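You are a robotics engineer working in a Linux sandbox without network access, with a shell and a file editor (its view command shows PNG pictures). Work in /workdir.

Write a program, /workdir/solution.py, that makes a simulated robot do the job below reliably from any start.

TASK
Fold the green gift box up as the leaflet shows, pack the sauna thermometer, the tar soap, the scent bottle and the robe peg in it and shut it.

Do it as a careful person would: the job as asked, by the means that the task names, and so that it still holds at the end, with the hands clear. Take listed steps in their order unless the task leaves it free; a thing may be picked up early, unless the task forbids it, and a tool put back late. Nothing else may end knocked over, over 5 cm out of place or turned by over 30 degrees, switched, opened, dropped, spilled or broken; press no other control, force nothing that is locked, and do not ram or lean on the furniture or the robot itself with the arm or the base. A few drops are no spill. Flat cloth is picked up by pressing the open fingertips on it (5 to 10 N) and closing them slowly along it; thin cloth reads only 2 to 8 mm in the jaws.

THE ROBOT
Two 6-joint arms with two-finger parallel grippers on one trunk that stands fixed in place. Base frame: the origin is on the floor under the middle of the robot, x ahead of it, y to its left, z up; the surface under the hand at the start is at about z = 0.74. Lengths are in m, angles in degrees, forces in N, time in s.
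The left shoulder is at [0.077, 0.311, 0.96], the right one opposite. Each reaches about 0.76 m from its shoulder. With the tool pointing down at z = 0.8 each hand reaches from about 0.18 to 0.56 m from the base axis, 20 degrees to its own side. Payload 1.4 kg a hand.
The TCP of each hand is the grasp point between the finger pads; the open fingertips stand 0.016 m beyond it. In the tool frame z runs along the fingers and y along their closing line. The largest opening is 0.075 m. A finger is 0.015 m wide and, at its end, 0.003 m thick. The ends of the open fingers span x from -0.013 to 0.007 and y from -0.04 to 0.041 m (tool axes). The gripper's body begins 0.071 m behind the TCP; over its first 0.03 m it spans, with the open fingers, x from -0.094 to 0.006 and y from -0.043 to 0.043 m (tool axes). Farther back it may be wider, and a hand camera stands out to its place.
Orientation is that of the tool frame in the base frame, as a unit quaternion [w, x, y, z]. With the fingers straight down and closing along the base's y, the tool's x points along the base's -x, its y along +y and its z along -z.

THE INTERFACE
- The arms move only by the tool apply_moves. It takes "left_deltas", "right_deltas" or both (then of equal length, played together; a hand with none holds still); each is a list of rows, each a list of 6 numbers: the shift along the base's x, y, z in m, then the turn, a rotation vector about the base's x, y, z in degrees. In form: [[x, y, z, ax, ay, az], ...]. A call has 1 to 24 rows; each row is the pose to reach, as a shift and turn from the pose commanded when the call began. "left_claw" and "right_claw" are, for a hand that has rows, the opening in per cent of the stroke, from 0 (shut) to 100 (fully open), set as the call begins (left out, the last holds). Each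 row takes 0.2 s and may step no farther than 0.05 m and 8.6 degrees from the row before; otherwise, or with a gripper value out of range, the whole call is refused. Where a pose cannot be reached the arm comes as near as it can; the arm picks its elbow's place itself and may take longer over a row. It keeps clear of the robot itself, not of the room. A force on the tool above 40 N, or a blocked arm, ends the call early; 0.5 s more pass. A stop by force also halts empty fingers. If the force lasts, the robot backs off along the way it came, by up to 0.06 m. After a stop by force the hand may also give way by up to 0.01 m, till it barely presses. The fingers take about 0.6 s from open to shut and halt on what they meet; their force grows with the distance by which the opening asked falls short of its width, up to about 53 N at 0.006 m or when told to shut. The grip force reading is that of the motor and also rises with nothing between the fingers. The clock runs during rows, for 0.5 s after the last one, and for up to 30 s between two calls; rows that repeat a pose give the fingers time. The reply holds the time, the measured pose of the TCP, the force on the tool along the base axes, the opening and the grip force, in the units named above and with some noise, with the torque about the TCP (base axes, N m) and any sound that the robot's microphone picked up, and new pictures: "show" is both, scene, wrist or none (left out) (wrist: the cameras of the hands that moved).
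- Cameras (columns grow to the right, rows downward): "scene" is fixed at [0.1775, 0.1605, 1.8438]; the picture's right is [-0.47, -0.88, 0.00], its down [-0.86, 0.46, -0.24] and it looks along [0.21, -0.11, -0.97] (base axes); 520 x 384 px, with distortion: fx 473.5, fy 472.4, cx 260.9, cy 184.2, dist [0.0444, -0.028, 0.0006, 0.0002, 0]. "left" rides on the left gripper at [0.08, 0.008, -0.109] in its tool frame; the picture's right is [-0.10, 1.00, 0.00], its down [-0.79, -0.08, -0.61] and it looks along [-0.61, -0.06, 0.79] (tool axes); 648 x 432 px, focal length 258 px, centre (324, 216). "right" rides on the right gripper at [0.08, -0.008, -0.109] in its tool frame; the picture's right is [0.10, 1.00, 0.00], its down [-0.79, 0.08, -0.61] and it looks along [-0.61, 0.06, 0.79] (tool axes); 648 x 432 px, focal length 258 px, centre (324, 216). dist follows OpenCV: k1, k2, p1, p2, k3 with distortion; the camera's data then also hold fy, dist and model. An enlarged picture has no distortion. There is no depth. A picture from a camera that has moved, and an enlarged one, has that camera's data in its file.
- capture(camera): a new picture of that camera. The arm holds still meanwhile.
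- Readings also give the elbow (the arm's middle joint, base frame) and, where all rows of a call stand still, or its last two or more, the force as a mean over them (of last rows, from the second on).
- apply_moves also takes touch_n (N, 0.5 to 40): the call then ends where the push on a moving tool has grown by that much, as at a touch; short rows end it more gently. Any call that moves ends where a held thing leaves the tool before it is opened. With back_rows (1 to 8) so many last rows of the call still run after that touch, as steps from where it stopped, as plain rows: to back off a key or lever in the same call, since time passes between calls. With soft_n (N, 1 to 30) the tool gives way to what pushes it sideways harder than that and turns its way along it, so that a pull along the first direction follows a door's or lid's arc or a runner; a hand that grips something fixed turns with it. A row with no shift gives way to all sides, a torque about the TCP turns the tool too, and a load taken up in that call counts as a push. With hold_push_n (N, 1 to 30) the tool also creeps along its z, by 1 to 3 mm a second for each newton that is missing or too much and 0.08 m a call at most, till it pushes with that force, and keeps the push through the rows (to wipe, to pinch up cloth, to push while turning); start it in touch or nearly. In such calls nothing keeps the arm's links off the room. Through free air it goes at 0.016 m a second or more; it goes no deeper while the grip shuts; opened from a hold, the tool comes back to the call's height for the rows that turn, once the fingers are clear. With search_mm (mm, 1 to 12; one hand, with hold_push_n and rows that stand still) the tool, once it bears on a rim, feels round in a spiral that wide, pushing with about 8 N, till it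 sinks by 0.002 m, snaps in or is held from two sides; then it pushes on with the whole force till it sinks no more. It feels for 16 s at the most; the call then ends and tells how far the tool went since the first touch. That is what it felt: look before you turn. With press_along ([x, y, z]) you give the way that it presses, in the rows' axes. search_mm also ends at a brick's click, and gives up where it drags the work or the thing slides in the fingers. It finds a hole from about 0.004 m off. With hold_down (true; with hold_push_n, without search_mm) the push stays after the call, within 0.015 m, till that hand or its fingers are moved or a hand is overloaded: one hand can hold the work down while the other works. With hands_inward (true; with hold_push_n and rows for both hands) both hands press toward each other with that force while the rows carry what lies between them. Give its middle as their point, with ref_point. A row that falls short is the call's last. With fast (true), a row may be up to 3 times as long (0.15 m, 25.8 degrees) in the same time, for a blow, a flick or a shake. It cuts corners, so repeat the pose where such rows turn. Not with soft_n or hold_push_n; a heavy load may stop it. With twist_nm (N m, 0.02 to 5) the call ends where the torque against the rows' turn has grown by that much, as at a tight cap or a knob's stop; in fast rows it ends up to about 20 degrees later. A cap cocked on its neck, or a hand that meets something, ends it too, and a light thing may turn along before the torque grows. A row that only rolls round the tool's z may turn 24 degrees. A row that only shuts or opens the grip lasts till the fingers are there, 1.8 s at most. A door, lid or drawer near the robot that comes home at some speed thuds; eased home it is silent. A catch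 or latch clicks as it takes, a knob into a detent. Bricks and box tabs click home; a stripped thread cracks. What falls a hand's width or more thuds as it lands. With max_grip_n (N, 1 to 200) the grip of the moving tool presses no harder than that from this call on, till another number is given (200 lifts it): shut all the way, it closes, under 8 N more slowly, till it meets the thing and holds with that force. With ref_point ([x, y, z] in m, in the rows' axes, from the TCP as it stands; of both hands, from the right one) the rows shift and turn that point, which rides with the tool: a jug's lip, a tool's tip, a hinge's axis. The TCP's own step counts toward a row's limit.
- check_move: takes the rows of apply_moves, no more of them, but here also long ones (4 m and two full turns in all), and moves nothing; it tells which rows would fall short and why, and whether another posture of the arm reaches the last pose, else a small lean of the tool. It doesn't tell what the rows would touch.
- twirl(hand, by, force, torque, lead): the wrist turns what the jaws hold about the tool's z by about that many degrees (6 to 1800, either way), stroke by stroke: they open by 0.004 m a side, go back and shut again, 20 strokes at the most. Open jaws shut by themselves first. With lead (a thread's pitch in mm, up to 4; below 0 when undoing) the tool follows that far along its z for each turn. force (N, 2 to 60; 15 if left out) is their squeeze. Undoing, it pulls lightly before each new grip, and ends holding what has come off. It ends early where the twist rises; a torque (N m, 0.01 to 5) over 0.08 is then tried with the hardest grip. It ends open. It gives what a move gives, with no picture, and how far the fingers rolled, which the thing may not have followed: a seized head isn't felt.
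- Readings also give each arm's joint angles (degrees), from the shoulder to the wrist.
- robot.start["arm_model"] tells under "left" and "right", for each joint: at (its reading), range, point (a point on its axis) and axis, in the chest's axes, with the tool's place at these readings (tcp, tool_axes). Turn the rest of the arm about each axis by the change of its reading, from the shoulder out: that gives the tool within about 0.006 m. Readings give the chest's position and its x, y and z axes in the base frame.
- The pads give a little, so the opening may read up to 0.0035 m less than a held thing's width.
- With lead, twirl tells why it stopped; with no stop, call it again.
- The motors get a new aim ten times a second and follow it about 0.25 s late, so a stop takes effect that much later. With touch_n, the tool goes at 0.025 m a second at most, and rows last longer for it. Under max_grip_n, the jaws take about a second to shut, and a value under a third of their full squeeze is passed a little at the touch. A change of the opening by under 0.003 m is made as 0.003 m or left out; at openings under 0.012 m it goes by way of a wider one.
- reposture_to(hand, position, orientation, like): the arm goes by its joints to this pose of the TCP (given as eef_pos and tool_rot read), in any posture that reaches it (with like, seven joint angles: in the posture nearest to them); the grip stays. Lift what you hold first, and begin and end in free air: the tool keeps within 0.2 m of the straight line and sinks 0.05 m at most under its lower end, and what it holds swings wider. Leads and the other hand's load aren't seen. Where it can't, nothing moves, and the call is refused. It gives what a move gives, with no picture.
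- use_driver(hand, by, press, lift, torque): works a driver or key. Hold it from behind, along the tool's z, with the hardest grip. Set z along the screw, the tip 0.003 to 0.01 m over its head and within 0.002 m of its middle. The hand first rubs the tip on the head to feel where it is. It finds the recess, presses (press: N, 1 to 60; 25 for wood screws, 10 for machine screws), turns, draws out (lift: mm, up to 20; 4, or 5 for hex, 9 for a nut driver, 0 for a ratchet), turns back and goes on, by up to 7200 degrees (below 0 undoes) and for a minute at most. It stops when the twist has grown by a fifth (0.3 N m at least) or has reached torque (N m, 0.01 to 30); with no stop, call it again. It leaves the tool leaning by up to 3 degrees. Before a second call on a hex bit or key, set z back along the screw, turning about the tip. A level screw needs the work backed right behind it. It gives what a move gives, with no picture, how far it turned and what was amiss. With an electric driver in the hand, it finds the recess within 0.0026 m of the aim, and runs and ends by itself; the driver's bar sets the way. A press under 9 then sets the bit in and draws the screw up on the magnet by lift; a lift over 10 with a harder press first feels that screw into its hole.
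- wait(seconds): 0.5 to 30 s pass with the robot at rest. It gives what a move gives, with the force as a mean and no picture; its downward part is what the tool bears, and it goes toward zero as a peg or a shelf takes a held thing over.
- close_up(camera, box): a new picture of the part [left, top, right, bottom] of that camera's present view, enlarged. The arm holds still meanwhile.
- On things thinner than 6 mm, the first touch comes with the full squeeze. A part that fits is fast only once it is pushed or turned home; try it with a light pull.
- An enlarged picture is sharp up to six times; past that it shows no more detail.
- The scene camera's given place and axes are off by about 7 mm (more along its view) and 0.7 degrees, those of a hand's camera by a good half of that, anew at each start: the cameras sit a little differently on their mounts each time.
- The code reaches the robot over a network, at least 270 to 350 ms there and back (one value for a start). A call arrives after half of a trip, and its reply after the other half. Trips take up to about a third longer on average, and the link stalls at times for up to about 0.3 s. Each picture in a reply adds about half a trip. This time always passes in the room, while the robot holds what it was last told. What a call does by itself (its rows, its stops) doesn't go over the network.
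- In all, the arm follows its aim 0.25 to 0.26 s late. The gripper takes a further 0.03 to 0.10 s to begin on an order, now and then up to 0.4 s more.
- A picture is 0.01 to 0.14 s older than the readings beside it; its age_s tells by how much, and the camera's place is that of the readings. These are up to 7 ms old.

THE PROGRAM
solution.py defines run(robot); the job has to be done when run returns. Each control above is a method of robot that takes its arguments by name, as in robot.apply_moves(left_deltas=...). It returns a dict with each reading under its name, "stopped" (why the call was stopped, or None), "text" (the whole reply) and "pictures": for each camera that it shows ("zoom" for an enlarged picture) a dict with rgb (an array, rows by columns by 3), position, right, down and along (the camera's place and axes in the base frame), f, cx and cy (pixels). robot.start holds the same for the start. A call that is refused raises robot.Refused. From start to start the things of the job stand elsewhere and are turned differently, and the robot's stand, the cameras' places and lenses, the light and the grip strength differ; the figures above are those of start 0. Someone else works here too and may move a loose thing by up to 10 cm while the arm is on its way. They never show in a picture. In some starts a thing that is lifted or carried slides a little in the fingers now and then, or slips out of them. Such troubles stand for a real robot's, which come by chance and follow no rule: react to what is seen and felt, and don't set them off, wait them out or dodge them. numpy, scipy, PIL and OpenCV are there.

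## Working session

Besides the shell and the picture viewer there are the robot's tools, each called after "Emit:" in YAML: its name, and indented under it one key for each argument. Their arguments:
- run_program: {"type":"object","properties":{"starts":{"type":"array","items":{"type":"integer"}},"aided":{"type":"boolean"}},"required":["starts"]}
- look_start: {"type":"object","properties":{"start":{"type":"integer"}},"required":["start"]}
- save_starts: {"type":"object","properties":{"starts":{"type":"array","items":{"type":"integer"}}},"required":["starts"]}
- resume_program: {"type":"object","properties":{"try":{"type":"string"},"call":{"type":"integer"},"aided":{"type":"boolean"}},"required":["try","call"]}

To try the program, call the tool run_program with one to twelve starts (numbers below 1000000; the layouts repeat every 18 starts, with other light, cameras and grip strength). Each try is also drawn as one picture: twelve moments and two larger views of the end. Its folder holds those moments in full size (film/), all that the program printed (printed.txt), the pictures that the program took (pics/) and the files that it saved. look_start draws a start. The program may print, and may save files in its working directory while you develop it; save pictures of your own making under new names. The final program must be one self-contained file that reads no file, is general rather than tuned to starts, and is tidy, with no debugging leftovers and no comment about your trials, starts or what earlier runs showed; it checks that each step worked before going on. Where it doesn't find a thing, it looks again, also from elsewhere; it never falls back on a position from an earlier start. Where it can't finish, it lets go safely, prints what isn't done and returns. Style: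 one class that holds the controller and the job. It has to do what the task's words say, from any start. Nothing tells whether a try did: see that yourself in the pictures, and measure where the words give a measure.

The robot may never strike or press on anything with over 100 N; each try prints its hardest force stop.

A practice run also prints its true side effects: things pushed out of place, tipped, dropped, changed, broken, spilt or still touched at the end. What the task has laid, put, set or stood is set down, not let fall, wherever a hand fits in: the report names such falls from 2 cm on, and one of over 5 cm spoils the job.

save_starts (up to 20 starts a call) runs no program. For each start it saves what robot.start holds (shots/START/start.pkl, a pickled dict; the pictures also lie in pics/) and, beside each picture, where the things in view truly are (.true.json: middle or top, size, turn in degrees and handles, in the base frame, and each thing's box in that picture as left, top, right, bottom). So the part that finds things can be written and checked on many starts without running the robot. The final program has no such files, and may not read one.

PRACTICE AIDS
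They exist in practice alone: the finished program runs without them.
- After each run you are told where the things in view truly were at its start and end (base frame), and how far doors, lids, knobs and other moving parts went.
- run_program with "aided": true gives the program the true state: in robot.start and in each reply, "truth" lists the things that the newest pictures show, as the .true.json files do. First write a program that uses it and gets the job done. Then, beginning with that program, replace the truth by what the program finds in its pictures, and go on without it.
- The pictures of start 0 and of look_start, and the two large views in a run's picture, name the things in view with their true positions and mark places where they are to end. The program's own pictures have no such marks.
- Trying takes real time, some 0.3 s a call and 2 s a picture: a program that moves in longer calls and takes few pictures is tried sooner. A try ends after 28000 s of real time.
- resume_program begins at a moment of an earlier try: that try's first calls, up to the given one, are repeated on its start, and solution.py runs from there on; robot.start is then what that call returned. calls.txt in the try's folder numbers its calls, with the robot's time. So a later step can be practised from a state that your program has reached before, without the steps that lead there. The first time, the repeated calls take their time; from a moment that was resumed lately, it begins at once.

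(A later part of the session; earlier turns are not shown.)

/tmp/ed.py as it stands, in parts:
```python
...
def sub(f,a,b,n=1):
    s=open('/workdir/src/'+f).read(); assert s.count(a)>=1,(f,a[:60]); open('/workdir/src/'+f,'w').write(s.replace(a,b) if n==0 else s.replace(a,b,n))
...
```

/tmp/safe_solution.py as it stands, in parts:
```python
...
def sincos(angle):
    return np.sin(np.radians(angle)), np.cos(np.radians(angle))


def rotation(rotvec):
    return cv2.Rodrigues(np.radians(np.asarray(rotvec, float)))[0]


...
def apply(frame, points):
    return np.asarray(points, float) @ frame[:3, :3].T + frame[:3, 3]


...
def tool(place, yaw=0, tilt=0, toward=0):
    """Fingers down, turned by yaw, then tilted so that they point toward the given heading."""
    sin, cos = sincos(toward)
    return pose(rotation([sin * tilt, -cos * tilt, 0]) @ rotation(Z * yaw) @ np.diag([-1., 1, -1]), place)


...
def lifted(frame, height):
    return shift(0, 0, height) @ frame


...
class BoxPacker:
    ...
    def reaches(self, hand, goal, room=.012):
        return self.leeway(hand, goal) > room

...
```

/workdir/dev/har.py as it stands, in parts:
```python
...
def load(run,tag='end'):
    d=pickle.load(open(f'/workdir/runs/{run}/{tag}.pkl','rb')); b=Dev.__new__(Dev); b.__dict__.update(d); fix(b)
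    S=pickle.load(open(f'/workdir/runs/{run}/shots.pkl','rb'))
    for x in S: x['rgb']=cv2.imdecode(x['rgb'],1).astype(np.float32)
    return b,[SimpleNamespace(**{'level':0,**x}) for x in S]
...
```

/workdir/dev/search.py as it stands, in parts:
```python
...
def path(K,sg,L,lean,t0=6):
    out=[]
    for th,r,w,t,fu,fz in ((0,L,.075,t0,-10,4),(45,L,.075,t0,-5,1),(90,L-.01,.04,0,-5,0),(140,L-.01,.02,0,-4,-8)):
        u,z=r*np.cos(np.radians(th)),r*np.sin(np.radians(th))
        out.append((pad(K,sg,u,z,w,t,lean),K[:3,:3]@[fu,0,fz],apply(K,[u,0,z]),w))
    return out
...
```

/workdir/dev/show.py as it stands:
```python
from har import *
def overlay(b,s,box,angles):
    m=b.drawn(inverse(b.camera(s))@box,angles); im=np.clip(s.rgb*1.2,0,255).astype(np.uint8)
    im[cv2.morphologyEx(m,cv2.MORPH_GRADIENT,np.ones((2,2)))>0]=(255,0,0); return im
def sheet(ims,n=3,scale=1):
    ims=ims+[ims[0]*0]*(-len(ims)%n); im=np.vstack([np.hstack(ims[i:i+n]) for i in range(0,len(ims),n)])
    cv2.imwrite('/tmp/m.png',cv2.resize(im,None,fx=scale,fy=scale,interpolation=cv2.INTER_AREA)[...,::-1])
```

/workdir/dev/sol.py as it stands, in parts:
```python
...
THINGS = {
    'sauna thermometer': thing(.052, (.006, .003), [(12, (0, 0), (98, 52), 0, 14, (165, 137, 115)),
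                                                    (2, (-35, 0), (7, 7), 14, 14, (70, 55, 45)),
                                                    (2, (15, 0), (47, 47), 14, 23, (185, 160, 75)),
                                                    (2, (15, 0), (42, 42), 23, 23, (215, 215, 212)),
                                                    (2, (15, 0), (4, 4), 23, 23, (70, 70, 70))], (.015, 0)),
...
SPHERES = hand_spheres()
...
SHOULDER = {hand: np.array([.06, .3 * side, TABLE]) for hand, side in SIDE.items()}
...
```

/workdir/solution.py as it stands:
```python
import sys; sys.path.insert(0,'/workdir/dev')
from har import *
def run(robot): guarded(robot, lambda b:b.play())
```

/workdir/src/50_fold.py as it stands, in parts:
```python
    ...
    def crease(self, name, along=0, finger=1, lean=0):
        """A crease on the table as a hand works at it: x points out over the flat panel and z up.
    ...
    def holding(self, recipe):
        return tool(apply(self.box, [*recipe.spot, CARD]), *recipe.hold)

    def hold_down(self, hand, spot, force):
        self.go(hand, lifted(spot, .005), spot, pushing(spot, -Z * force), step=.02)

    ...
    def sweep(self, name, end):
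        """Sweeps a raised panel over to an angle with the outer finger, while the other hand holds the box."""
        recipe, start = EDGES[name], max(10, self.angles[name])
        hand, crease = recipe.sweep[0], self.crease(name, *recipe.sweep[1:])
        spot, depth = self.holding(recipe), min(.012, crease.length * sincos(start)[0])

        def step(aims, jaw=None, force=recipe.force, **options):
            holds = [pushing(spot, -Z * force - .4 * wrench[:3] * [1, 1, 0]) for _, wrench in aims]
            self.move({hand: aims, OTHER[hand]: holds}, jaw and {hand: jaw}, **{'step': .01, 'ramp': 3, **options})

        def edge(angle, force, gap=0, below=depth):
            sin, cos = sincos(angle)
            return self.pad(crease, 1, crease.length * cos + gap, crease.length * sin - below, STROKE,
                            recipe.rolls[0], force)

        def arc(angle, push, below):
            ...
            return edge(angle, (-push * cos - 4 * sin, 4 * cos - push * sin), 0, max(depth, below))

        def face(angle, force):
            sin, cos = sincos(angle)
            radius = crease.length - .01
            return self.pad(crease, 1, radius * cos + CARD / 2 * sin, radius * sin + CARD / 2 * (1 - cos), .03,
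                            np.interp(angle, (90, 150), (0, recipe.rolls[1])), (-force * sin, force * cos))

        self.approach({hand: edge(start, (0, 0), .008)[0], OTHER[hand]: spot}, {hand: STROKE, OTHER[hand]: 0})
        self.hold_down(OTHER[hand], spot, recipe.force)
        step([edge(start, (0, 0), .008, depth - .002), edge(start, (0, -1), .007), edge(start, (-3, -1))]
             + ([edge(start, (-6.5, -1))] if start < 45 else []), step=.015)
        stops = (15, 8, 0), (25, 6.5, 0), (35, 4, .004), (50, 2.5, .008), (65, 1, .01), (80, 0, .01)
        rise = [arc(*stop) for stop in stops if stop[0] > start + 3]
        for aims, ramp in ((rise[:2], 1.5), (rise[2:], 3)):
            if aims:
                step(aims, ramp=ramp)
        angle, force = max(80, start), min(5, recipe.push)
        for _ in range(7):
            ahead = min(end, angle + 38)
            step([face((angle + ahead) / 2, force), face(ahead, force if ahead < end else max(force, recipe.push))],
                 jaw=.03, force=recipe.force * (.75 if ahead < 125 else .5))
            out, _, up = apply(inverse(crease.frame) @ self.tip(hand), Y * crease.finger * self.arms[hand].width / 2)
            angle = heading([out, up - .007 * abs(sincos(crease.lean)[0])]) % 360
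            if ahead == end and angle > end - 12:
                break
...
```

```bash
cd /workdir; cp bak/solution_run125.py /tmp/safe_solution.py; cat dev/har.py; cat dev/mk.py; cat dev/ed.py; cat tools/sm tools/lg tools/wl tools/endpics
```

```text
"""development harness: logging, truth, checkpoints"""
import sys, pickle, time, os, traceback
sys.path.insert(0,'/workdir/dev')
from sol import *
np.set_printoptions(precision=4,suppress=True,linewidth=200,formatter={'int':str})
TN={'front wall':'front wall','wall top':'wall top','inner wall':'inner wall','back wall':'back wall','lid':'lid','lid flap':'flap'}
for a,b in (('right','near'),('left','far')):
    for k in ('side','front ear','back ear'): TN[f'{a} {k}']=f'{b} {k}'
    TN[f'{a} lid wing']=f'{b} wing'
def short(k): return 'front' if k=='front wall' else ''.join(w[0] for w in k.split()) if ' ' in k else k
class Wrap:
    def __init__(s,robot): s._r=robot; s.n=0; s.start=robot.start; s.Refused=robot.Refused; s.truth={}; s.fresh=set(); s.f=open('log.txt','w'); s.t=robot.start.get('t',0); s.note(robot.start)
    def note(s,r):
        T=r.get('truth') or []
        if T: s.fresh=set()
        for t in T: k=t['name'].replace('green gift box ',''); s.truth[k]=t; s.fresh.add(k)
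        s.t=r.get('t',s.t)
    def log(s,*a): print(f'[{s.n} {s.t:.0f}s]',*a,file=s.f,flush=True)
    def __getattr__(s,k):
        f=getattr(s._r,k)
        def g(**a):
            s.n+=1; r=f(**a); s.note(r)
            if k in('apply_moves','wait','reposture_to'):
                ex=[l for l in r['text'].split('\n') if not l.startswith(('t:','left_','right_','chest','left joints','right joints','stops so far'))]
                if ex: s.log('TEXT',ex,'rows',len(a.get('left_deltas',a.get('right_deltas',[]))),where())
            return r
        return g
def where(): return '>'.join(f'{f.name}:{f.lineno}' for f in traceback.extract_stack() if f.filename.endswith('sol.py') and f.name not in('send','move','go','run','attempt','insist'))
class Dev(BoxPacker):
    def __init__(s,robot,src=None):
        w=Wrap(robot); s.shots=[]; s.W=np.eye(4)
        if src:
            d=pickle.load(open(f'/workdir/runs/{src}.pkl','rb')); w.n=d.pop('_n'); t=d.pop('_truth'); t.update(w.truth); w.truth=t
            s.__dict__.update(d); s.robot=w; fix(s)
        else: super().__init__(w)
    def log(s,*a): s.robot.log(*a)
    def mark(s,tag):
        d={k:v for k,v in s.__dict__.items() if k not in('robot','shots')}; d['_n']=s.robot.n; d['_truth']=s.robot.truth
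        d['reply']={k:v for k,v in s.reply.items() if k!='pictures'}
        pickle.dump(d,open(tag+'.pkl','wb')); s.log('MARK',tag)
    def tangles(s):
        o={}
        for k,v in TN.items():
            if s.mirrored: v=v.replace('near','@').replace('far','near').replace('@','far')
            if k in s.robot.truth: o[v]=s.robot.truth[k]['now']
        return o
    def tbox(s,raw=False):
        T=s.robot.truth; b=T['green gift box']; ang={v:T[k]['now'] for k,v in TN.items() if k in T}; F=panel_frames(ang)
        P=[[0,0]];Q=[b['centre'][:2]]; B=on_table(*b['centre'][:2],b['yaw'])
        for k,v in TN.items():
            if k in s.robot.fresh and 'ear' not in k and 'wing' not in k:
                P.append(apply(F[v],PANELS[v].pivot)[:2]); Q.append(T[k]['pivot'][:2])
        if len(P)>2:
            P=np.array(P);Q=np.array(Q); p=P-P.mean(0);q=Q-Q.mean(0); a=heading([(p*q).sum(),(p[:,0]*q[:,1]-p[:,1]*q[:,0]).sum()])
            B=on_table(*(Q.mean(0)-rotation(Z*a)[:2,:2]@P.mean(0)),a)
        if s.mirrored: B=MIRROR@B@np.diag([-1.,1,1,1])
        return B if raw else s.W@B
    def tthing(s,k):
        t=s.robot.truth[k]; T=pose(rotation(Z*t['yaw']),t['centre'])
        return s.W@s.flip@T@s.flip
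    def align(s): s.W=s.box@inverse(s.tbox(True)); s.log('align',s.W[:2,3]*1000,round(heading(s.W[:,0]),2))
    def photo(s,hand,level=0):
        p=super().photo(hand,level); aided=bool(s.robot.truth)
        s.shots.append(dict(level=level,hand=hand,rgb=cv2.imencode('.jpg',np.clip(p.rgb+.5,0,255).astype(np.uint8),[cv2.IMWRITE_JPEG_QUALITY,97,cv2.IMWRITE_JPEG_SAMPLING_FACTOR,cv2.IMWRITE_JPEG_SAMPLING_FACTOR_444])[1],posture=p.posture,where=where(),n=s.robot.n,cam=s.camera(p),box=s.box,angles=dict(s.angles),loose=list(s.loose),
            goal=s.goal(hand),tip=s.tip(hand),dq=p.posture[0]+s.arms[hand].offset-s.arms[hand].joints,lean=s.arms[hand].lean,width=s.arms[hand].width,
            **(dict(tbox=s.tbox(True),tangles=s.tangles(),truth=dict(s.robot.truth),fresh=set(s.robot.fresh)) if aided else {})))
        return p
    USE_TRUTH=False
    def state(s,a=None):
        a=a or s.tangles(); B=s.tbox()
        return f"box {B[0,3]:.3f},{B[1,3]:.3f},{heading(B[:,0])%360:.0f} "+' '.join(f'{short(k)}={v:.0f}' for k,v in a.items() if abs(v)>.5)
    def trace(s,tag):
        if s.robot.truth: s.log(tag,s.state(),'e',*[((s.tip(h)-s.goal(h))[:3,3]@s.box[:3,:3]*1000).round().astype(int) for h in (L,R)])
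    watch=None
    def send(s,paths,options):
        try: super().send(paths,options)
        finally:
            if 'travel' not in where():
                w=where().split('>'); w=(['dev:0']+[x for x in w if x and not x.startswith(('go_front','step','<lambda','achieve','hold_down','lift_off'))])[-1]; extra=''
                if s.robot.truth and s.box is not None:
                    a=s.tangles(); old=getattr(s,'was',{}); s.was=a
                    extra=' '.join(f'{short(k)}={v:.0f}' for k,v in a.items() if abs(v-old.get(k,0))>1.5 or k in (s.watch or ()))+' b'+str((inverse(s.box)@s.tbox())[:2,3].__mul__(1000).round().astype(int))
                s.log('~',w[:4]+w.split(':')[1][-2:],extra,*[f"{h[0]}{((s.tip(h)-s.goal(h))[:3,3]@s.box[:3,:3]*1000).round().astype(int)}w{s.arms[h].width*1000:.0f}F{np.linalg.norm(s.reply[s.arms[h].name+'_contact_force']):.0f}" for h in paths if s.box is not None])
    def note(s,t): s.log('TROUBLE',t,'|','>'.join(f'{f.name}:{f.lineno}' for f in traceback.extract_tb(t.__traceback__)))
    def calibrate(s,photos,most):
        r=super().calibrate(photos,most); e=np.sort(s.last_errors); s.log('cal',len(e),r,e[[len(e)//2,-2,-1]].round(1))
        if s.robot.truth: s.align()
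        return r
    clicks=0; loose=[]
    def measure(s,photos,names):
        before=s.box; super().measure(photos,names); aided=bool(s.robot.truth)
        if not aided:
            if names!=(): s.log('seen',f"{s.box[0,3]:.3f},{s.box[1,3]:.3f},{heading(s.box[:,0])%360:.0f}",' '.join(f'{short(k)}={v:.0f}' for k,v in s.angles.items() if k in names))
            return
        d=inverse(s.tbox())@s.box; a=s.tangles(); e=f'{d[0,3]*1000:.0f},{d[1,3]*1000:.0f},{heading(d[:,0]):.1f}'
        if names==():
            if np.linalg.norm(d[:2,3])>.004: s.log('check err',e)
            if s.USE_TRUTH: s.box=s.tbox()
            return
        last=getattr(s,'shown',{}); s.shown=a; B=s.tbox()
        s.log(f'seen {B[0,3]:.3f},{B[1,3]:.3f},{heading(B[:,0])%360:.0f} e{e}',' '.join(f'{short(k)}={v:.0f}'+(f'({s.angles[k]-v:+.0f})' if abs(s.angles[k]-v)>2.5 else '') for k,v in a.items() if k in names and (abs(v-last.get(k,0))>2 or abs(s.angles[k]-v)>3.5)))
        if s.USE_TRUTH: s.box=s.tbox(); s.angles.update(a)
    def find_thing(s,name,photos,*around):
        F=super().find_thing(name,photos,*around); e=''
        if F is not None and name in s.robot.truth: d=inverse(s.tthing(name))@F; e=f"err {d[0,3]*1000:.0f},{d[1,3]*1000:.0f},{heading(d[:,0]):.0f} at {F[0,3]:.2f},{F[1,3]:.2f} tilt {s.robot.truth[name]['tilt']}"
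        s.log('thing',name[-6:],len(photos),f'{s.last_score:.2f}',e); return F
    def slip(s,name,hand,grip):
        v=super().slip(name,hand,grip); s.log('slip',round(s.last_score,2),(v@s.box[:3,:3]*1000).round(1)); return v
    def play(s,last=99,first=None):
        first=getattr(s,'step',0) if first is None else first
        for i,step in enumerate(s.steps().values()):
            if first<=i<=last: s.step=i; s.insist(step); s.step=i+1; s.mark(f's{i}')
    def save(s):
        s.mark('end')
        pickle.dump(s.shots,open('shots.pkl','wb'))
def fix(b):
    for p in getattr(b,'overview',[]): p.__dict__.setdefault('level',0)
    for a in b.arms.values(): a.limits[2,0]=LEAST_ELBOW
def load(run,tag='end'):
    d=pickle.load(open(f'/workdir/runs/{run}/{tag}.pkl','rb')); b=Dev.__new__(Dev); b.__dict__.update(d); fix(b)
    S=pickle.load(open(f'/workdir/runs/{run}/shots.pkl','rb'))
    for x in S: x['rgb']=cv2.imdecode(x['rgb'],1).astype(np.float32)
    return b,[SimpleNamespace(**{'level':0,**x}) for x in S]
def source(robot):
    import glob,re
    t=robot.start['t']
    if t<1: return None
    for f in sorted(glob.glob('/workdir/runs/*/log.txt'))[::-1]:
        for m in list(re.finditer(r'^\[\d+ (\d+)s\] MARK (\w+)',open(f).read(),re.M))[::-1]:
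            if abs(int(m[1])-t)<3:
                p=f[14:-7]+m[2]; r=pickle.load(open(f'/workdir/runs/{p}.pkl','rb'))['reply']
                if all(np.abs(np.subtract(r[k],robot.start[k])).max()<.002 for k in('left_eef_pos','right_eef_pos')): return p
    raise Exception('no checkpoint')
def guarded(robot,job,src=None,cls=Dev):
    src=src or source(robot)
    b=cls(robot,src)
    try: job(b)
    except Exception: b.log(traceback.format_exc()); print(traceback.format_exc().split('\n')[-2])
    finally: b.save()
"""mk.py [final]: joins src/*.py into dev/sol.py (with logging hooks; and solution.py without them if final)"""
import glob,sys
s=''.join(open(f).read() for f in sorted(glob.glob('/workdir/src/*.py')))
if len(sys.argv)>1: open('/workdir/solution.py','w').write(s)
for a,b in (("        return (errors < 10).sum()","self.last_errors = errors; "),
            ("        return on_table(*guesses[best]) if","self.last_score = scores[best]; "),
            ("        return np.r_[seen[:2] - due[:2, 3], 0]","self.last_score = score; ")):
    assert a in s,a
    s=s.replace(a,a[:8]+b+a[8:])
open('/workdir/dev/sol.py','w').write(s)
import re
def sub(f,a,b,n=1):
    s=open('/workdir/src/'+f).read(); assert s.count(a)>=1,(f,a[:60]); open('/workdir/src/'+f,'w').write(s.replace(a,b) if n==0 else s.replace(a,b,n))
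def method(f,name,new):
    s=open('/workdir/src/'+f).read()
    m=re.search(r'^(    @\w+\n)?    def '+name+r'\(.*?(?=^\n    (@|def |# ---)|\Z)',s,re.S|re.M); assert m,name
    new=new.strip('\n')+'\n' if new.strip() else ''
    rest=s[m.end():]
    if not new and rest.startswith('\n'): rest=rest[1:]
    open('/workdir/src/'+f,'w').write(s[:m.start()]+new+rest)
#!/bin/bash
# sm [run prefix] : one-glance summary
r=${1:-$(ls /workdir/runs | tail -1 | cut -c1-3)}
for d in /workdir/runs/${r}*; do echo "== $(basename $d) $(grep MARK $d/log.txt | sed 's/\[\([0-9]*\) .*MARK \(.*\)/\2@\1/' | tr '\n' ' ')"; grep "TROUBLE\|Unfinished\|Error\|thud\|crack" $d/log.txt | grep -v "^  " | sed 's/achieve:[0-9]*>//g; s/attempt:[0-9]*>//g; s/<lambda>:[0-9]*>//g; s/>go:[0-9]*//; s/>move:[0-9]*>send:[0-9]*//; s/; the commanded pose is now the measured one//' | cut -c1-${W:-170} | head -${N:-8}; done
#!/bin/bash
# lg [run prefix] : compact logs of the last run
r=${1:-$(ls /workdir/runs | tail -1 | cut -c1-3)}
for d in /workdir/runs/${r}*; do echo "== $(basename $d)"; grep -v "^  \|Traceback\|^$\| align \|MARK\|${T:-\] ~ }" $d/log.txt | sed 's/array//g; s/achieve:[0-9]*>//g; s/<lambda>:[0-9]*>//g; s/>go:[0-9]*//; s/>move:[0-9]*>send:[0-9]*//; s/out of reach, approached as far as the arm can: //' | grep -v "${V:-ZZZZ}" | cut -c1-${W:-200} | tail -${N:-70}; grep MARK $d/log.txt | sed 's/\[\([0-9]*\) .*MARK \(.*\)/\2@\1/' | tr '\n' ' '; echo; done
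#!/bin/bash
# wl run from to : watch lines between two call numbers
awk -v a=$2 -v b=$3 '{n=substr($1,2)+0} n>=a && n<=b' /workdir/runs/$1/log.txt | sed 's/ [0-9]*s\] ~//; s/^\[//; s/achieve:[0-9]*>//g; s/  */ /g' | cut -c1-${W:-170}
#!/usr/bin/env python3
"""endpics RUN: for each start, the last look into the packed box and the last look at the shut box"""
import sys,glob,os,cv2,numpy as np
rows=[]
for d in sorted(glob.glob(f'/workdir/runs/{sys.argv[1]}_*')):
    p=sorted(glob.glob(d+'/pics/*.png'),key=lambda f:int(os.path.basename(f).split('_')[0]))
    a,b=(cv2.imread(p[i]) for i in (int(sys.argv[2]) if len(sys.argv)>2 else -10,-3))
    im=np.hstack([cv2.resize(a[:340,100:550],(318,240)),cv2.resize(b[:340,100:550],(318,240))]); im=np.uint8((im/255)**.75*255)
    cv2.putText(im,d[-3:],(4,20),0,.7,(0,255,255),2); rows.append(im)
if len(rows)%2: rows.append(rows[0]*0)
cv2.imwrite('/tmp/m.png',np.vstack([np.hstack(rows[i:i+2]) for i in range(0,len(rows),2)]))
```

```bash
cd /workdir; tools/wl 127_start285 367 470 | head -110
```

```text
367 889s] seen 0.349,0.231,180 e0,-0,0.2 fw=98
367 889s] MARK s8
369 895s] check err 4,-1,0.0
370 shif66 b[0 0] l[1 -1 1]w31F2
371 shif67 b[-1 0] l[2 -1 -1]w9F2
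372 shif68 b[-38 3] l[0 0 -1]w9F4
373 shif70 b[-3 2] l[0 1 -1]w28F3
374 shif71 b[-3 2] l[0 0 1]w28F1
377 910s] seen 0.388,0.228,179 e1,-0,0.2 
380 nip:94 b[-1 0] r[-1 -2 0]w66F24
381 nip:95 b[0 0] r[2 -2 0]w64F24
382 nip:96 b[1 0] r[1 -2 0]w59F23
383 nip:98 nw=7 b[1 0] r[-3 0 -2]w43F17
384 nip:00 b[1 0] r[1 2 -1]w75F2
387 932s] seen 0.385,0.229,178 e1,-0,0.2 nw=7
390 swee40 b[-1 0] r[4 0 -1]w0F20
391 swee41 b[-1 0] l[2 -2 0]w75F11 r[6 -1 -2]w0F19
392 swee47 nw=20 b[-2 0] l[2 -3 0]w75F8 r[6 -1 -2]w0F19
393 swee47 nw=48 b[-4 0] l[19 -2 -5]w75F11 r[5 -1 -2]w0F19
394 swee51 nw=103 b[-9 0] l[3 -3 0]w31F3 r[2 -2 -1]w0F15
395 swee51 nw=141 b[-9 0] l[-1 -2 0]w31F5 r[1 -1 -1]w0F11
396 swee51 nw=158 b[-9 0] l[-1 -1 1]w30F6 r[1 -1 -1]w0F10
398 swee62 nw=92 b[-9 0] l[-1 1 -1]w30F3 r[1 0 -1]w0F10
399 swee64 b[-9 0] r[0 0 1]w0F2
402 966s] seen 0.393,0.229,177 e1,-1,0.3 nw=92
405 shif66 b[-1 1] l[1 -1 0]w30F3
406 shif67 b[-1 0] l[2 -1 -1]w9F1
407 shif68 b[6 1] l[1 0 -1]w9F4
408 shif70 b[-2 1] l[1 0 -1]w28F4
409 shif71 b[-2 1] l[2 -2 0]w28F2
412 986s] seen 0.387,0.229,179 e0,-0,0.3 
415 swee40 b[0 0] r[1 0 -1]w0F18
416 swee41 nw=110 b[0 0] l[-3 -2 -4]w75F7 r[2 0 -1]w0F19
417 swee51 nw=92 b[-1 0] l[-19 -2 4]w31F3 r[1 -1 -1]w0F11
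418 swee51 nw=85 b[-1 0] l[3 -12 -6]w30F7 r[0 0 -1]w0F10
420 swee62 nw=76 b[-1 0] l[0 -2 1]w31F3 r[1 0 -1]w0F8
421 swee64 b[-1 0] r[2 1 1]w0F3
424 1014s] seen 0.387,0.229,179 e0,-0,0.1 nw=76
427 swee40 b[-1 0] r[3 -1 -1]w0F19
428 swee41 nw=94 b[-1 0] l[-6 0 -3]w75F6 r[3 -1 -1]w0F18
429 swee51 nw=96 b[-1 0] l[-24 4 7]w31F4 r[3 -2 -1]w0F14
430 swee51 nw=82 b[-1 0] l[4 -8 -4]w30F9 r[2 0 -1]w0F12
432 swee62 nw=77 b[-1 0] l[0 0 0]w31F2 r[2 -1 -1]w0F9
433 swee64 b[-1 0] r[1 1 0]w0F4
436 1043s] seen 0.387,0.229,179 e1,-0,0.3 
439 swee40 b[-1 0] r[3 -2 -1]w0F19
440 swee41 nw=97 b[-1 0] l[-7 -1 0]w75F7 r[3 -2 -1]w0F17
441 swee51 nw=92 b[-1 0] l[-26 3 8]w30F3 r[3 -2 -1]w0F14
442 swee51 nw=83 b[-1 0] l[4 -9 -4]w30F10 r[2 -1 -1]w0F10
444 swee62 nw=77 b[-1 0] l[0 0 0]w30F3 r[2 -1 -1]w0F9
445 swee64 b[-1 0] r[0 0 -3]w0F2
448 1071s] seen 0.387,0.229,179 e1,-1,0.3 
451 swee40 b[-1 1] r[3 -2 -1]w0F19
452 swee41 nw=93 b[-1 1] l[-6 -2 0]w75F7 r[3 -2 -1]w0F18
453 swee51 b[-1 1] l[-26 2 8]w30F4 r[3 -2 -1]w0F15
454 swee51 nw=83 b[-1 1] l[5 -8 -5]w30F10 r[2 -1 -1]w0F8
456 swee62 nw=77 b[-1 1] l[1 0 0]w30F2 r[1 0 -1]w0F9
457 swee64 b[-1 1] r[-1 0 2]w0F2
460 1100s] seen 0.387,0.229,178 e1,-1,0.4 
463 swee40 b[-1 1] r[2 -2 -1]w0F18
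464 swee41 nw=98 b[-1 1] l[-8 -2 0]w75F3 r[3 -2 -2]w0F19
465 swee51 nw=92 b[-1 0] l[-26 3 7]w30F2 r[2 -2 -1]w0F15
466 swee51 nw=81 b[-1 0] l[5 -8 -4]w30F11 r[1 -1 -1]w0F9
468 swee62 nw=76 b[-1 1] l[2 -1 0]w30F3 r[1 0 0]w0F7
469 swee64 b[-1 0] r[2 -1 1]w0F2
```

```bash
cd /workdir; tools/wl 127_start291 388 460 | head -70
```

```text
388 950s] seen 0.393,-0.082,184 e1,2,-0.0 
388 950s] MARK s7
391 shif66 b[-1 -2] l[-4 -1 1]w30F2
392 shif67 b[-1 -3] l[-2 -2 -1]w9F5
393 shif68 b[29 -303] l[0 -3 1]w9F3
394 shif70 b[1 -2] l[0 -4 2]w28F1
395 shif71 b[1 -2] l[1 -4 1]w28F2
398 975s] seen 0.344,0.217,176 e1,0,0.2 
401 nip:94 b[-1 0] l[2 0 -2]w66F23
402 nip:95 b[-3 0] l[0 0 -2]w58F21
403 nip:96 b[-3 0] l[0 0 -2]w58F20
404 nip:98 fw=18 b[-2 0] l[-1 2 -1]w48F14
405 nip:00 fw=15 b[-2 0] l[0 -2 1]w75F3
408 996s] seen 0.345,0.217,176 e1,-0,0.2 fw=15
411 swee40 b[-1 0] r[2 -1 1]w0F21
412 swee41 fw=17 b[-1 0] l[0 1 2]w75F12 r[1 -2 2]w0F23
413 swee47 fw=36 b[-1 0] l[0 1 1]w75F7 r[1 -2 2]w0F23
414 swee47 fw=81 b[-1 0] l[1 1 2]w75F9 r[3 -1 1]w0F22
415 swee51 fw=119 b[-1 0] l[1 0 0]w31F8 r[0 -2 2]w0F19
416 swee51 fw=150 b[-1 0] l[0 0 1]w31F8 r[-1 -1 2]w0F13
417 swee51 fw=157 b[-1 0] l[0 0 3]w31F6 r[0 -1 2]w0F13
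419 swee62 fw=92 b[-1 0] l[0 -1 0]w30F5 r[0 -1 1]w0F10
420 swee64 b[-1 0] r[0 -1 3]w0F3
423 1033s] seen 0.345,0.217,176 e1,-0,0.2 fw=92
426 swee40 b[-1 0] r[4 1 1]w0F22
427 swee41 fw=121 b[-1 0] l[9 0 -2]w75F8 r[3 2 1]w0F22
428 swee51 fw=92 b[0 0] l[40 -11 -12]w30F4 r[1 1 2]w0F16
429 swee51 b[0 0] l[22 -10 -4]w30F9 r[1 0 2]w0F12
431 swee62 fw=80 b[-1 0] l[1 0 2]w30F5 r[1 0 2]w0F10
432 swee64 b[-1 0] r[0 -1 3]w0F3
435 1064s] seen 0.344,0.218,176 e1,-0,0.2 fw=80
438 swee40 b[-1 0] r[4 -1 1]w0F23
439 swee41 fw=109 b[-1 0] l[12 -2 -3]w75F9 r[2 -2 2]w0F24
440 swee51 fw=150 b[0 0] l[22 -2 -5]w30F7 r[2 -2 2]w0F20
441 swee51 fw=92 b[0 0] l[16 -8 -4]w30F9 r[1 -1 2]w0F13
443 swee62 fw=78 b[0 0] l[-1 -2 1]w30F3 r[1 -1 2]w0F10
444 swee64 b[0 0] r[1 -1 3]w0F2
447 1095s] seen 0.344,0.218,176 e0,0,0.2 
450 swee40 b[-1 -1] r[1 0 1]w0F22
451 swee41 fw=106 b[-1 -1] l[12 -1 0]w75F7 r[1 0 2]w0F20
452 swee51 fw=122 b[0 -1] l[25 -6 -5]w30F3 r[0 0 2]w0F18
453 swee51 fw=92 b[0 -1] l[15 -7 -4]w29F9 r[1 -1 1]w0F12
455 swee62 fw=80 b[0 -1] l[2 0 0]w30F2 r[1 -1 1]w0F12
456 swee64 b[0 -1] r[-1 -2 4]w0F2
459 1126s] seen 0.344,0.219,176 e0,-0,0.2 fw=80
```

```bash
cd /workdir; python3 - <<'E'
import sys; sys.path.insert(0,'dev')
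from ed import *
sub('50_fold.py',"""        spot, depth = self.holding(recipe), min(.012, crease.length * sincos(start)[0])
""","""        spot, depth = self.holding(recipe), min(.012, crease.length * sincos(start)[0])
        fresh = start < 45
        opening = STROKE if fresh else .03
""")
sub('50_fold.py',"""crease.length * sin - below, STROKE,
""","""crease.length * sin - below, opening,
""")
sub('50_fold.py',"""{hand: STROKE, OTHER[hand]: 0})
        self.hold_down(OTHER[hand], spot, recipe.force)
        step([edge(start, (0, 0), .008, depth - .002), edge(start, (0, -1), .007), edge(start, (-3, -1))]
             + ([edge(start, (-6.5, -1))] if start < 45 else []), step=.015)
""","""{hand: opening, OTHER[hand]: 0})
        self.hold_down(OTHER[hand], spot, recipe.force)
        step([edge(start, (0, 0), .008, depth - .002), edge(start, (0, -1), .007)]
             + [edge(start, (-push, -1)) for push in ((3, 6.5) if fresh else (1,))], step=.015)
""")
sub('50_fold.py',"""angle, force = max(80, start), min(5, recipe.push)""","""angle, force = max(80, start), min(5 if fresh else 2.5, recipe.push)""")
E
tools/wl 127_start283 500 600 | head -80
```

```text
500 1212s] seen 0.349,0.001,180 e-1,1,0.2 
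500 1212s] MARK s14
502 1218s] thing be peg 1 0.87 err -2,-4,-8 at 0.62,-0.39 tilt 0
504 1222s] thing be peg 1 0.84 err -2,-3,-8 at 0.62,-0.39 tilt 0
505 pull40 b[1 -1] r[3 -1 1]w0F6
506 pull41 b[1 -1] r[0 1 0]w0F2
508 1233s] thing be peg 1 0.87 err -1,-4,39 at 0.62,-0.40 tilt 0
511 1238s] seen 0.349,0.001,180 e-1,1,0.2 
513 1245s] thing be peg 1 0.84 err -1,-2,39 at 0.62,-0.40 tilt 0
515 1249s] thing be peg 1 0.81 err -1,-1,39 at 0.62,-0.40 tilt 0
516 pull40 b[1 -1] r[3 2 1]w0F7
517 pull41 b[1 -1] r[1 0 2]w0F3
519 1260s] thing be peg 1 0.25 
534 1284s] thing be peg 10 0.86 err 1,-7,39 at 0.61,-0.40 tilt 0
538 1298s] seen 0.349,0.001,180 e-1,1,0.1 
540 1304s] thing be peg 1 0.89 err 0,-5,39 at 0.62,-0.40 tilt 0
542 1308s] thing be peg 1 0.83 err -1,-4,39 at 0.62,-0.40 tilt 0
543 carr48 b[1 -1] r[2 -1 0]w54F2
544 carr52 b[1 -1] r[2 -2 -1]w31F2
545 carr57 b[1 -1] r[1 -2 1]w31F3
547 1319s] slip 0.65 [-3.6 0.9 0. ]
548 set_72 b[1 -1] r[4 -1 -1]w31F2
549 set_76 b[1 -1] r[4 -2 0]w31F6
550 set_77 b[1 -1] r[5 -1 -2]w40F2
551 set_78 b[1 -1] r[1 0 2]w40F3
553 1330s] thing be peg 1 0.82 err 2,-4,85 at 0.45,-0.42 tilt 0
556 1336s] seen 0.349,0.001,180 e-1,1,0.1 
558 1343s] thing be peg 1 0.84 err 3,-0,85 at 0.46,-0.42 tilt 0
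560 1347s] thing be peg 1 0.80 err 3,0,85 at 0.46,-0.42 tilt 0
561 carr48 b[1 -1] r[1 2 0]w54F1
562 carr52 b[1 -1] r[1 2 -2]w30F3
563 carr57 b[1 -1] r[2 2 0]w30F4
566 1362s] slip 0.7 [-0.3 -0.7 0. ]
567 set_72 b[1 -1] r[2 0 1]w30F1
568 set_76 b[1 -1] r[2 2 1]w30F4
569 set_77 b[1 -1] r[1 0 0]w39F1
570 set_78 b[1 -1] r[1 1 0]w39F4
572 1372s] thing be peg 1 0.93 err 1,2,56 at 0.34,0.03 tilt 0
575 1378s] seen 0.349,0.001,180 e-1,0,0.2 
575 1378s] MARK s15
578 rais15 b[1 0] l[1 2 0]w28F1 r[3 -1 0]w50F2
579 rais16 b[1 1] l[1 0 0]w9F3
580 rais17 flap=80 b[1 1] r[3 3 0]w2F4
581 rais18 lid=12 flap=45 b[1 -13] r[2 2 4]w2F5
582 rais20 lid=0 flap=57 b[1 0] r[2 2 1]w2F3
583 rais21 b[1 0] r[4 1 0]w40F1
584 rais22 bw=15 b[1 1] r[3 0 -1]w40F6
585 rais23 b[1 1] l[1 1 2]w23F3
588 1407s] seen 0.350,-0.001,180 e-0,1,0.1 bw=15
591 shut46 b[0 -1] l[0 -1 3]w12F6 r[2 -1 1]w0F1
592 shut47 b[0 -1] l[1 0 3]w12F14
594 shut49 bw=90 lid=56 b[0 -1] r[1 1 -4]w0F5
595 shut50 lid=49 b[0 -1] r[0 -5 4]w75F5
596 shut51 lid=56 b[0 0] r[3 4 -7]w75F3
597 shut52 b[0 -1] l[2 1 -1]w18F2
598 shut53 b[0 -1] l[0 0 2]w0F2
599 shut54 lid=70 b[0 -1] r[3 5 -6]w75F4
600 shut61 b[0 -1] l[1 2 1]w0F3
```

```bash
cd /workdir; cat src/35_things.py; grep -h "thing be peg\|thing be peg" runs/127_start283/log.txt | head; ls runs/127_start283 runs/127_start283/film | head -60
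```

```text
    # ------------------------------------------------------------------ seeing the things

    @staticmethod
    def toned(photo):
        """Where a photo shows green card, and its tones with wood in place of the card."""
        if not hasattr(photo, 'card'):
            photo.card = np.float32(greenness(photo.rgb) > .04)
            photo.tones = tones(np.where(photo.card[..., None], WOOD, photo.rgb))
        return photo.card, photo.tones

    def likeness(self, look, photo, guesses, blur, distance):
        """How well a photo shows a thing's looks at each guess (x, y, yaw), with details under blur left out."""
        (card, image), grain = self.toned(photo), distance / FOCAL
        image = cv2.GaussianBlur(image, (0, 0), blur / grain)
        known = sample(cv2.GaussianBlur(look.image, (0, 0), 1000 * np.hypot(blur, .8 * grain)), look.spots)
        sin, cos = sincos(guesses[:, 2])
        turns = np.array([[cos, sin], [-sin, cos]]).transpose(2, 0, 1) * np.diag(self.flip)[:2, None]
        points = look.points[:, :2] @ turns + guesses[:, None, :2]
        points = np.dstack([points, np.broadcast_to(TABLE + look.points[:, 2], points.shape[:2])])
        pixels = np.clip(project(apply(inverse(self.camera(photo)), points)), -99, 999)
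        seen, card = np.float32(in_picture(pixels) * sample(self.unhidden(photo), pixels)), sample(card, pixels)
        weights = (seen * look.weights)[..., None]
        weights /= weights.sum(1, keepdims=True) + 1e-6
        found, known = ((part - (part * weights).sum(1, keepdims=True)) * np.sqrt(weights)
                        for part in (sample(image, pixels), known))
        match = 2 * (found * known).sum((1, 2)) / ((found ** 2 + known ** 2).sum((1, 2)) + .004)
        match += .1 * card[:, ~look.own].mean(1) - .7 * np.maximum(card[:, look.own].mean(1) - .1, 0)
        return match * np.minimum(.4 + .8 * seen[:, look.own].mean(1), 1)

    def refine(self, name, photo, guess):
        """The likeness and the guess (x, y, yaw) at which a photo shows the thing best, near a first guess."""
        steps = np.array(list(product((-1, 0, 1), (-1, 0, 1), (0,) if THINGS[name].round else (-1500, 0, 1500))))
        eye = apply(inverse(on_table(*guess) @ self.flip), self.camera(photo)[:3, 3])
        look = looks(THINGS[name], eye, 2)
        for size in (.004, .004, .003, .002, .0012, .0007, .0004):
            scores = self.likeness(look, photo, guess + steps * size, .001 + .6 * size, np.linalg.norm(eye))
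            guess = guess + steps[scores.argmax()] * size
        return scores.max(), guess

    def spin(self, model, photo, guess):
        """A guess turned about the thing's dial to where the rest of the thing fits best."""
        look, hub = looks(model, Z, 3), apply(on_table(*guess), [*model.dial, 0])
        look.weights *= np.linalg.norm(look.points[:, :2] - model.dial, axis=1) > .028
        guesses = np.array([[*(hub[:2] - rotation(Z * yaw)[:2, :2] @ model.dial), yaw] for yaw in range(0, 360, 4)])
        distance = np.linalg.norm(self.camera(photo)[:3, 3] - hub)
        return guesses[self.likeness(look, photo, guesses, .001, distance).argmax()]

    def spot_thing(self, name, photo, area):
        """The likeness and the guess (x, y, yaw) at which a photo shows the thing best, in an area of cells."""
        model, eye, light = THINGS[name], self.camera(photo)[:3, 3], self.toned(photo)[1][..., 0]
        contrast = cv2.GaussianBlur(np.abs(light - cv2.blur(light, (61, 61))), (0, 0), 7)
        contrast, seen = self.from_above(photo, contrast, .022)
        contrast = (contrast * (seen & area & self.steep(photo)))[::2, ::2].ravel()
        if not contrast.any():
            return 0, np.zeros(3)
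        places = GRID[::2, ::2, :2].reshape(-1, 2)[np.argsort(-contrast)[:min(1000, np.count_nonzero(contrast))]]
        guesses = np.array([[*place, yaw] for place in places for yaw in range(0, 1 if model.round else 360, 15)])
        look = looks(model, Z, 5)
        scores = np.concatenate([self.likeness(look, photo, part, .0025, 1.25 * (eye[2] - TABLE))
                                 for part in np.array_split(guesses, 1 + len(guesses) // 2000)])
        found = []
        for _ in range(5):
            guess = guesses[scores.argmax()]
            scores[(np.abs(guesses - guess) < [.02, .02, 40]).all(1)] = -1
            found.append(self.refine(name, photo, guess))
        score, guess = max(found, key=lambda entry: entry[0])
        return score, self.refine(name, photo, self.spin(model, photo, guess))[1] if model.dial else guess

    def find_thing(self, name, photos, around=None):
        """The thing's pose on the table or around a place, or None."""
        area = self.room > 0 if around is None else np.linalg.norm(GRID - around, axis=2) < .14
        for other, place in self.things.items():
            if other != name and place is not None:
                area &= np.linalg.norm(GRID - place[:3, 3], axis=2) > .03
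        scores, guesses = map(np.array, zip(*(self.spot_thing(name, photo, area) for photo in photos)))
        near = np.linalg.norm(guesses[:, None, :2] - guesses[:, :2], axis=2) < .03
        best = np.argmax(near @ np.maximum(scores - .66, 0) ** 2 + scores / 1000)
        return on_table(*guesses[best]) if scores[best] > .68 else None

    def search(self, names, photos=None):
        """Notes where these things lie; those that one survey doesn't show are sought in others."""
        photos = photos or self.survey()
        for further in (True, False, None):
            self.things.update({name: self.find_thing(name, photos) for name in names})
            names = [name for name in names if self.things[name] is None]
            if not names or further is None:
                break
            photos = self.survey(further)
            self.map_table(photos)
        if names:
            raise Unfinished(f'the {names[0]} is nowhere to be seen')
[68 162s] thing be peg 10 0.87 err -5,-6,-8 at 0.61,-0.40 tilt 0
[502 1218s] thing be peg 1 0.87 err -2,-4,-8 at 0.62,-0.39 tilt 0
[504 1222s] thing be peg 1 0.84 err -2,-3,-8 at 0.62,-0.39 tilt 0
[508 1233s] thing be peg 1 0.87 err -1,-4,39 at 0.62,-0.40 tilt 0
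[513 1245s] thing be peg 1 0.84 err -1,-2,39 at 0.62,-0.40 tilt 0
[515 1249s] thing be peg 1 0.81 err -1,-1,39 at 0.62,-0.40 tilt 0
[519 1260s] thing be peg 1 0.25 
[534 1284s] thing be peg 10 0.86 err 1,-7,39 at 0.61,-0.40 tilt 0
[540 1304s] thing be peg 1 0.89 err 0,-5,39 at 0.62,-0.40 tilt 0
[542 1308s] thing be peg 1 0.83 err -1,-4,39 at 0.62,-0.40 tilt 0
runs/127_start283:
calls.txt
end.pkl
film
film.png
log.txt
pics
printed.txt
s0.pkl
s1.pkl
s10.pkl
s11.pkl
s12.pkl
s13.pkl
s14.pkl
s15.pkl
s16.pkl
s17.pkl
s18.pkl
s2.pkl
s3.pkl
s4.pkl
s5.pkl
s6.pkl
s7.pkl
s8.pkl
s9.pkl
shots.pkl
solution.py

runs/127_start283/film:
00_0s.png
01_47s.png
02_92s.png
03_144s.png
04_234s.png
05_333s.png
06_515s.png
07_715s.png
08_941s.png
09_1103s.png
10_1292s.png
11_1478s.png
```

```bash
cd /workdir; python3 dev/mk.py; cat > /tmp/r.py <<'E'
import sys; sys.path.insert(0,'/workdir/dev')
from har import *
b,S=load('127_start283','s14')
print(b.arms[R].limits)
for tilt in (0,15,30,40,45,50,55,60,70):
  out=[]
  for off in (0,15,30,60,90):
    best=0
    for d in np.arange(.4,.8,.005):
        hd=-10; p=SHOULDER[R]+rotation(Z*hd)@X*d
        g=tool(p+THINGS['robe peg'].grip+Z*.007*sincos(tilt)[0],hd+off,tilt,hd+off)
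        if all(b.reaches(R,lifted(g,u)) for u in (0,.042)): best=d
    out.append(round(best,3))
  g=tool([0,0,.016+.007*sincos(tilt)[0]],0,tilt,0); low=(apply(g,SPHERES[:,:3])[:,2]-SPHERES[:,3]).min()
  print(tilt,out,'lowest',round(low,4))
print(b.things['robe peg'][:3,3], b.leaflet[:3,3], b.mirrored)
E
python3 /tmp/r.py
```

```text
[[-148.  173.]
 [ -88.  118.]
 [  30.  175.]
 [ -88.   88.]
 [   2.  178.]
 [-118.  118.]]
0 [np.float64(0.45), np.float64(0.45), np.float64(0.46), np.float64(0.445), np.float64(0.46)] lowest 0.018
15 [np.float64(0.475), np.float64(0.485), np.float64(0.505), np.float64(0.505), np.float64(0.475)] lowest 0.0186
30 [np.float64(0.505), np.float64(0.515), np.float64(0.525), np.float64(0.56), np.float64(0.51)] lowest 0.019
40 [np.float64(0.515), np.float64(0.53), np.float64(0.54), np.float64(0.58), np.float64(0.5)] lowest 0.019
45 [np.float64(0.525), np.float64(0.665), np.float64(0.65), np.float64(0.585), np.float64(0.49)] lowest 0.0189
50 [np.float64(0.53), np.float64(0.685), np.float64(0.67), np.float64(0.595), np.float64(0.475)] lowest 0.0178
55 [np.float64(0.71), np.float64(0.7), np.float64(0.685), np.float64(0.605), 0] lowest 0.0047
60 [np.float64(0.725), np.float64(0.715), np.float64(0.7), np.float64(0.615), 0] lowest -0.0085
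70 [np.float64(0.745), np.float64(0.74), np.float64(0.72), np.float64(0.63), 0] lowest -0.0348
[ 0.6133 -0.3952  0.74  ] [ 0.576 -0.124  0.74 ] False
```

```bash
cd /workdir; sed -i 's/^print(b.arms\[R\].limits)/lf=b.leaflet; b.leaflet=None/; s/b.leaflet\[:3,3\]/lf/; s/out.append(round(best,3))/out.append(float(round(best,3)))/' /tmp/r.py; python3 /tmp/r.py; python3 dev/plan.py 127_start283 s14; ls -la /tmp/*.png | tail -3; sed -n 1,30p dev/plan.py
```

```text
0 [0.47, 0.475, 0.48, 0.495, 0.515] lowest 0.018
15 [0.54, 0.54, 0.535, 0.525, 0.515] lowest 0.0186
30 [0.61, 0.605, 0.595, 0.56, 0.51] lowest 0.019
40 [0.65, 0.645, 0.635, 0.58, 0.5] lowest 0.019
45 [0.67, 0.665, 0.65, 0.585, 0.49] lowest 0.0189
50 [0.69, 0.685, 0.67, 0.595, 0.475] lowest 0.0178
55 [0.71, 0.7, 0.685, 0.605, 0.0] lowest 0.0047
60 [0.725, 0.715, 0.7, 0.615, 0.0] lowest -0.0085
70 [0.745, 0.74, 0.72, 0.63, 0.0] lowest -0.0348
[ 0.6133 -0.3952  0.74  ] [[ 0.8817  0.0523  0.4688  0.576 ]
 [-0.0462  0.9986 -0.0246 -0.124 ]
 [-0.4695  0.      0.8829  0.74  ]
 [ 0.      0.      0.      1.    ]] False
far side [0.371 0.029] 185 [0 0 0 0]
near side [0.384 0.046] 173 [0 0 0 0]
far ears [0.365 0.005] 180 [0 0 0 0 0 0 0 0 0 0 0 0 0 0]
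near ears [0.4   0.005] 180 [0 0 0 0 0 0 0 0 0 0 0 0 0 0]
far wing [0.345 0.23 ] 180 [0 0 0 0]
near wing [0.385 0.23 ] 179 [0 0 0 0 0 0 0 0]
lid [0.35 0.  ] 180 []
-rw-r--r-- 1 agent agent 277621 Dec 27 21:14 /tmp/m.png
from show import *
def mapimg(b,box=None,angles={},label=''):
    m=np.dstack([np.clip(b.room*3000,0,160)+(b.room>0)*40]*3).astype(np.uint8)
    m[to_block(GRID+Z*.08,*PLATFORM)<0]//=2; m[to_block(GRID+Z*.08,*PLATFORM)<0]+=np.uint8([0,0,90])
    px=lambda p:tuple(int(v) for v in np.round((np.asarray(p)[:2]-GRID[0,0,:2])/CELL)[::-1])
    if box is not None:
        for n in PANELS:
            f=b.footprint(box,angles,[n]); m[f>0]=(40,170,90); m[cv2.morphologyEx(f,cv2.MORPH_GRADIENT,np.ones((2,2)))>0]=(0,80,0)
    if b.leaflet is not None: cv2.polylines(m,[np.array([px(apply(b.leaflet,p)) for p in ((0,-.21,0),(0,.21,0),(0,.21,.3),(0,-.21,.3))])],True,(255,255,255))
    for n,p in b.things.items():
        if p is not None: cv2.circle(m,px(p[:3,3]),int(THINGS[n].radius/CELL),(255,60,60))
    m=cv2.resize(np.ascontiguousarray(m[240::-1,::-1][:,:330]),None,fx=1.3,fy=1.3); cv2.putText(m,label,(3,14),0,.45,(255,255,0)); return m
def report(b):
    now=b.box; ims=[mapimg(b,now,b.angles,'now')]
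    for k,B in b.stations.items():
        b.box=B; l=np.array([b.lack_of_room(*a) for a in b.outermost_aims(k)])*1000
        print(k,B[:2,3].round(3),round(heading(B[:,0])%360),l.round().astype(int).clip(0))
        ims.append(mapimg(b,B,STATIONS[k][1],k))
    b.box=now; return ims
if __name__=='__main__':
    b,S=load(sys.argv[1],*sys.argv[2:]); sheet(report(b),3)
```

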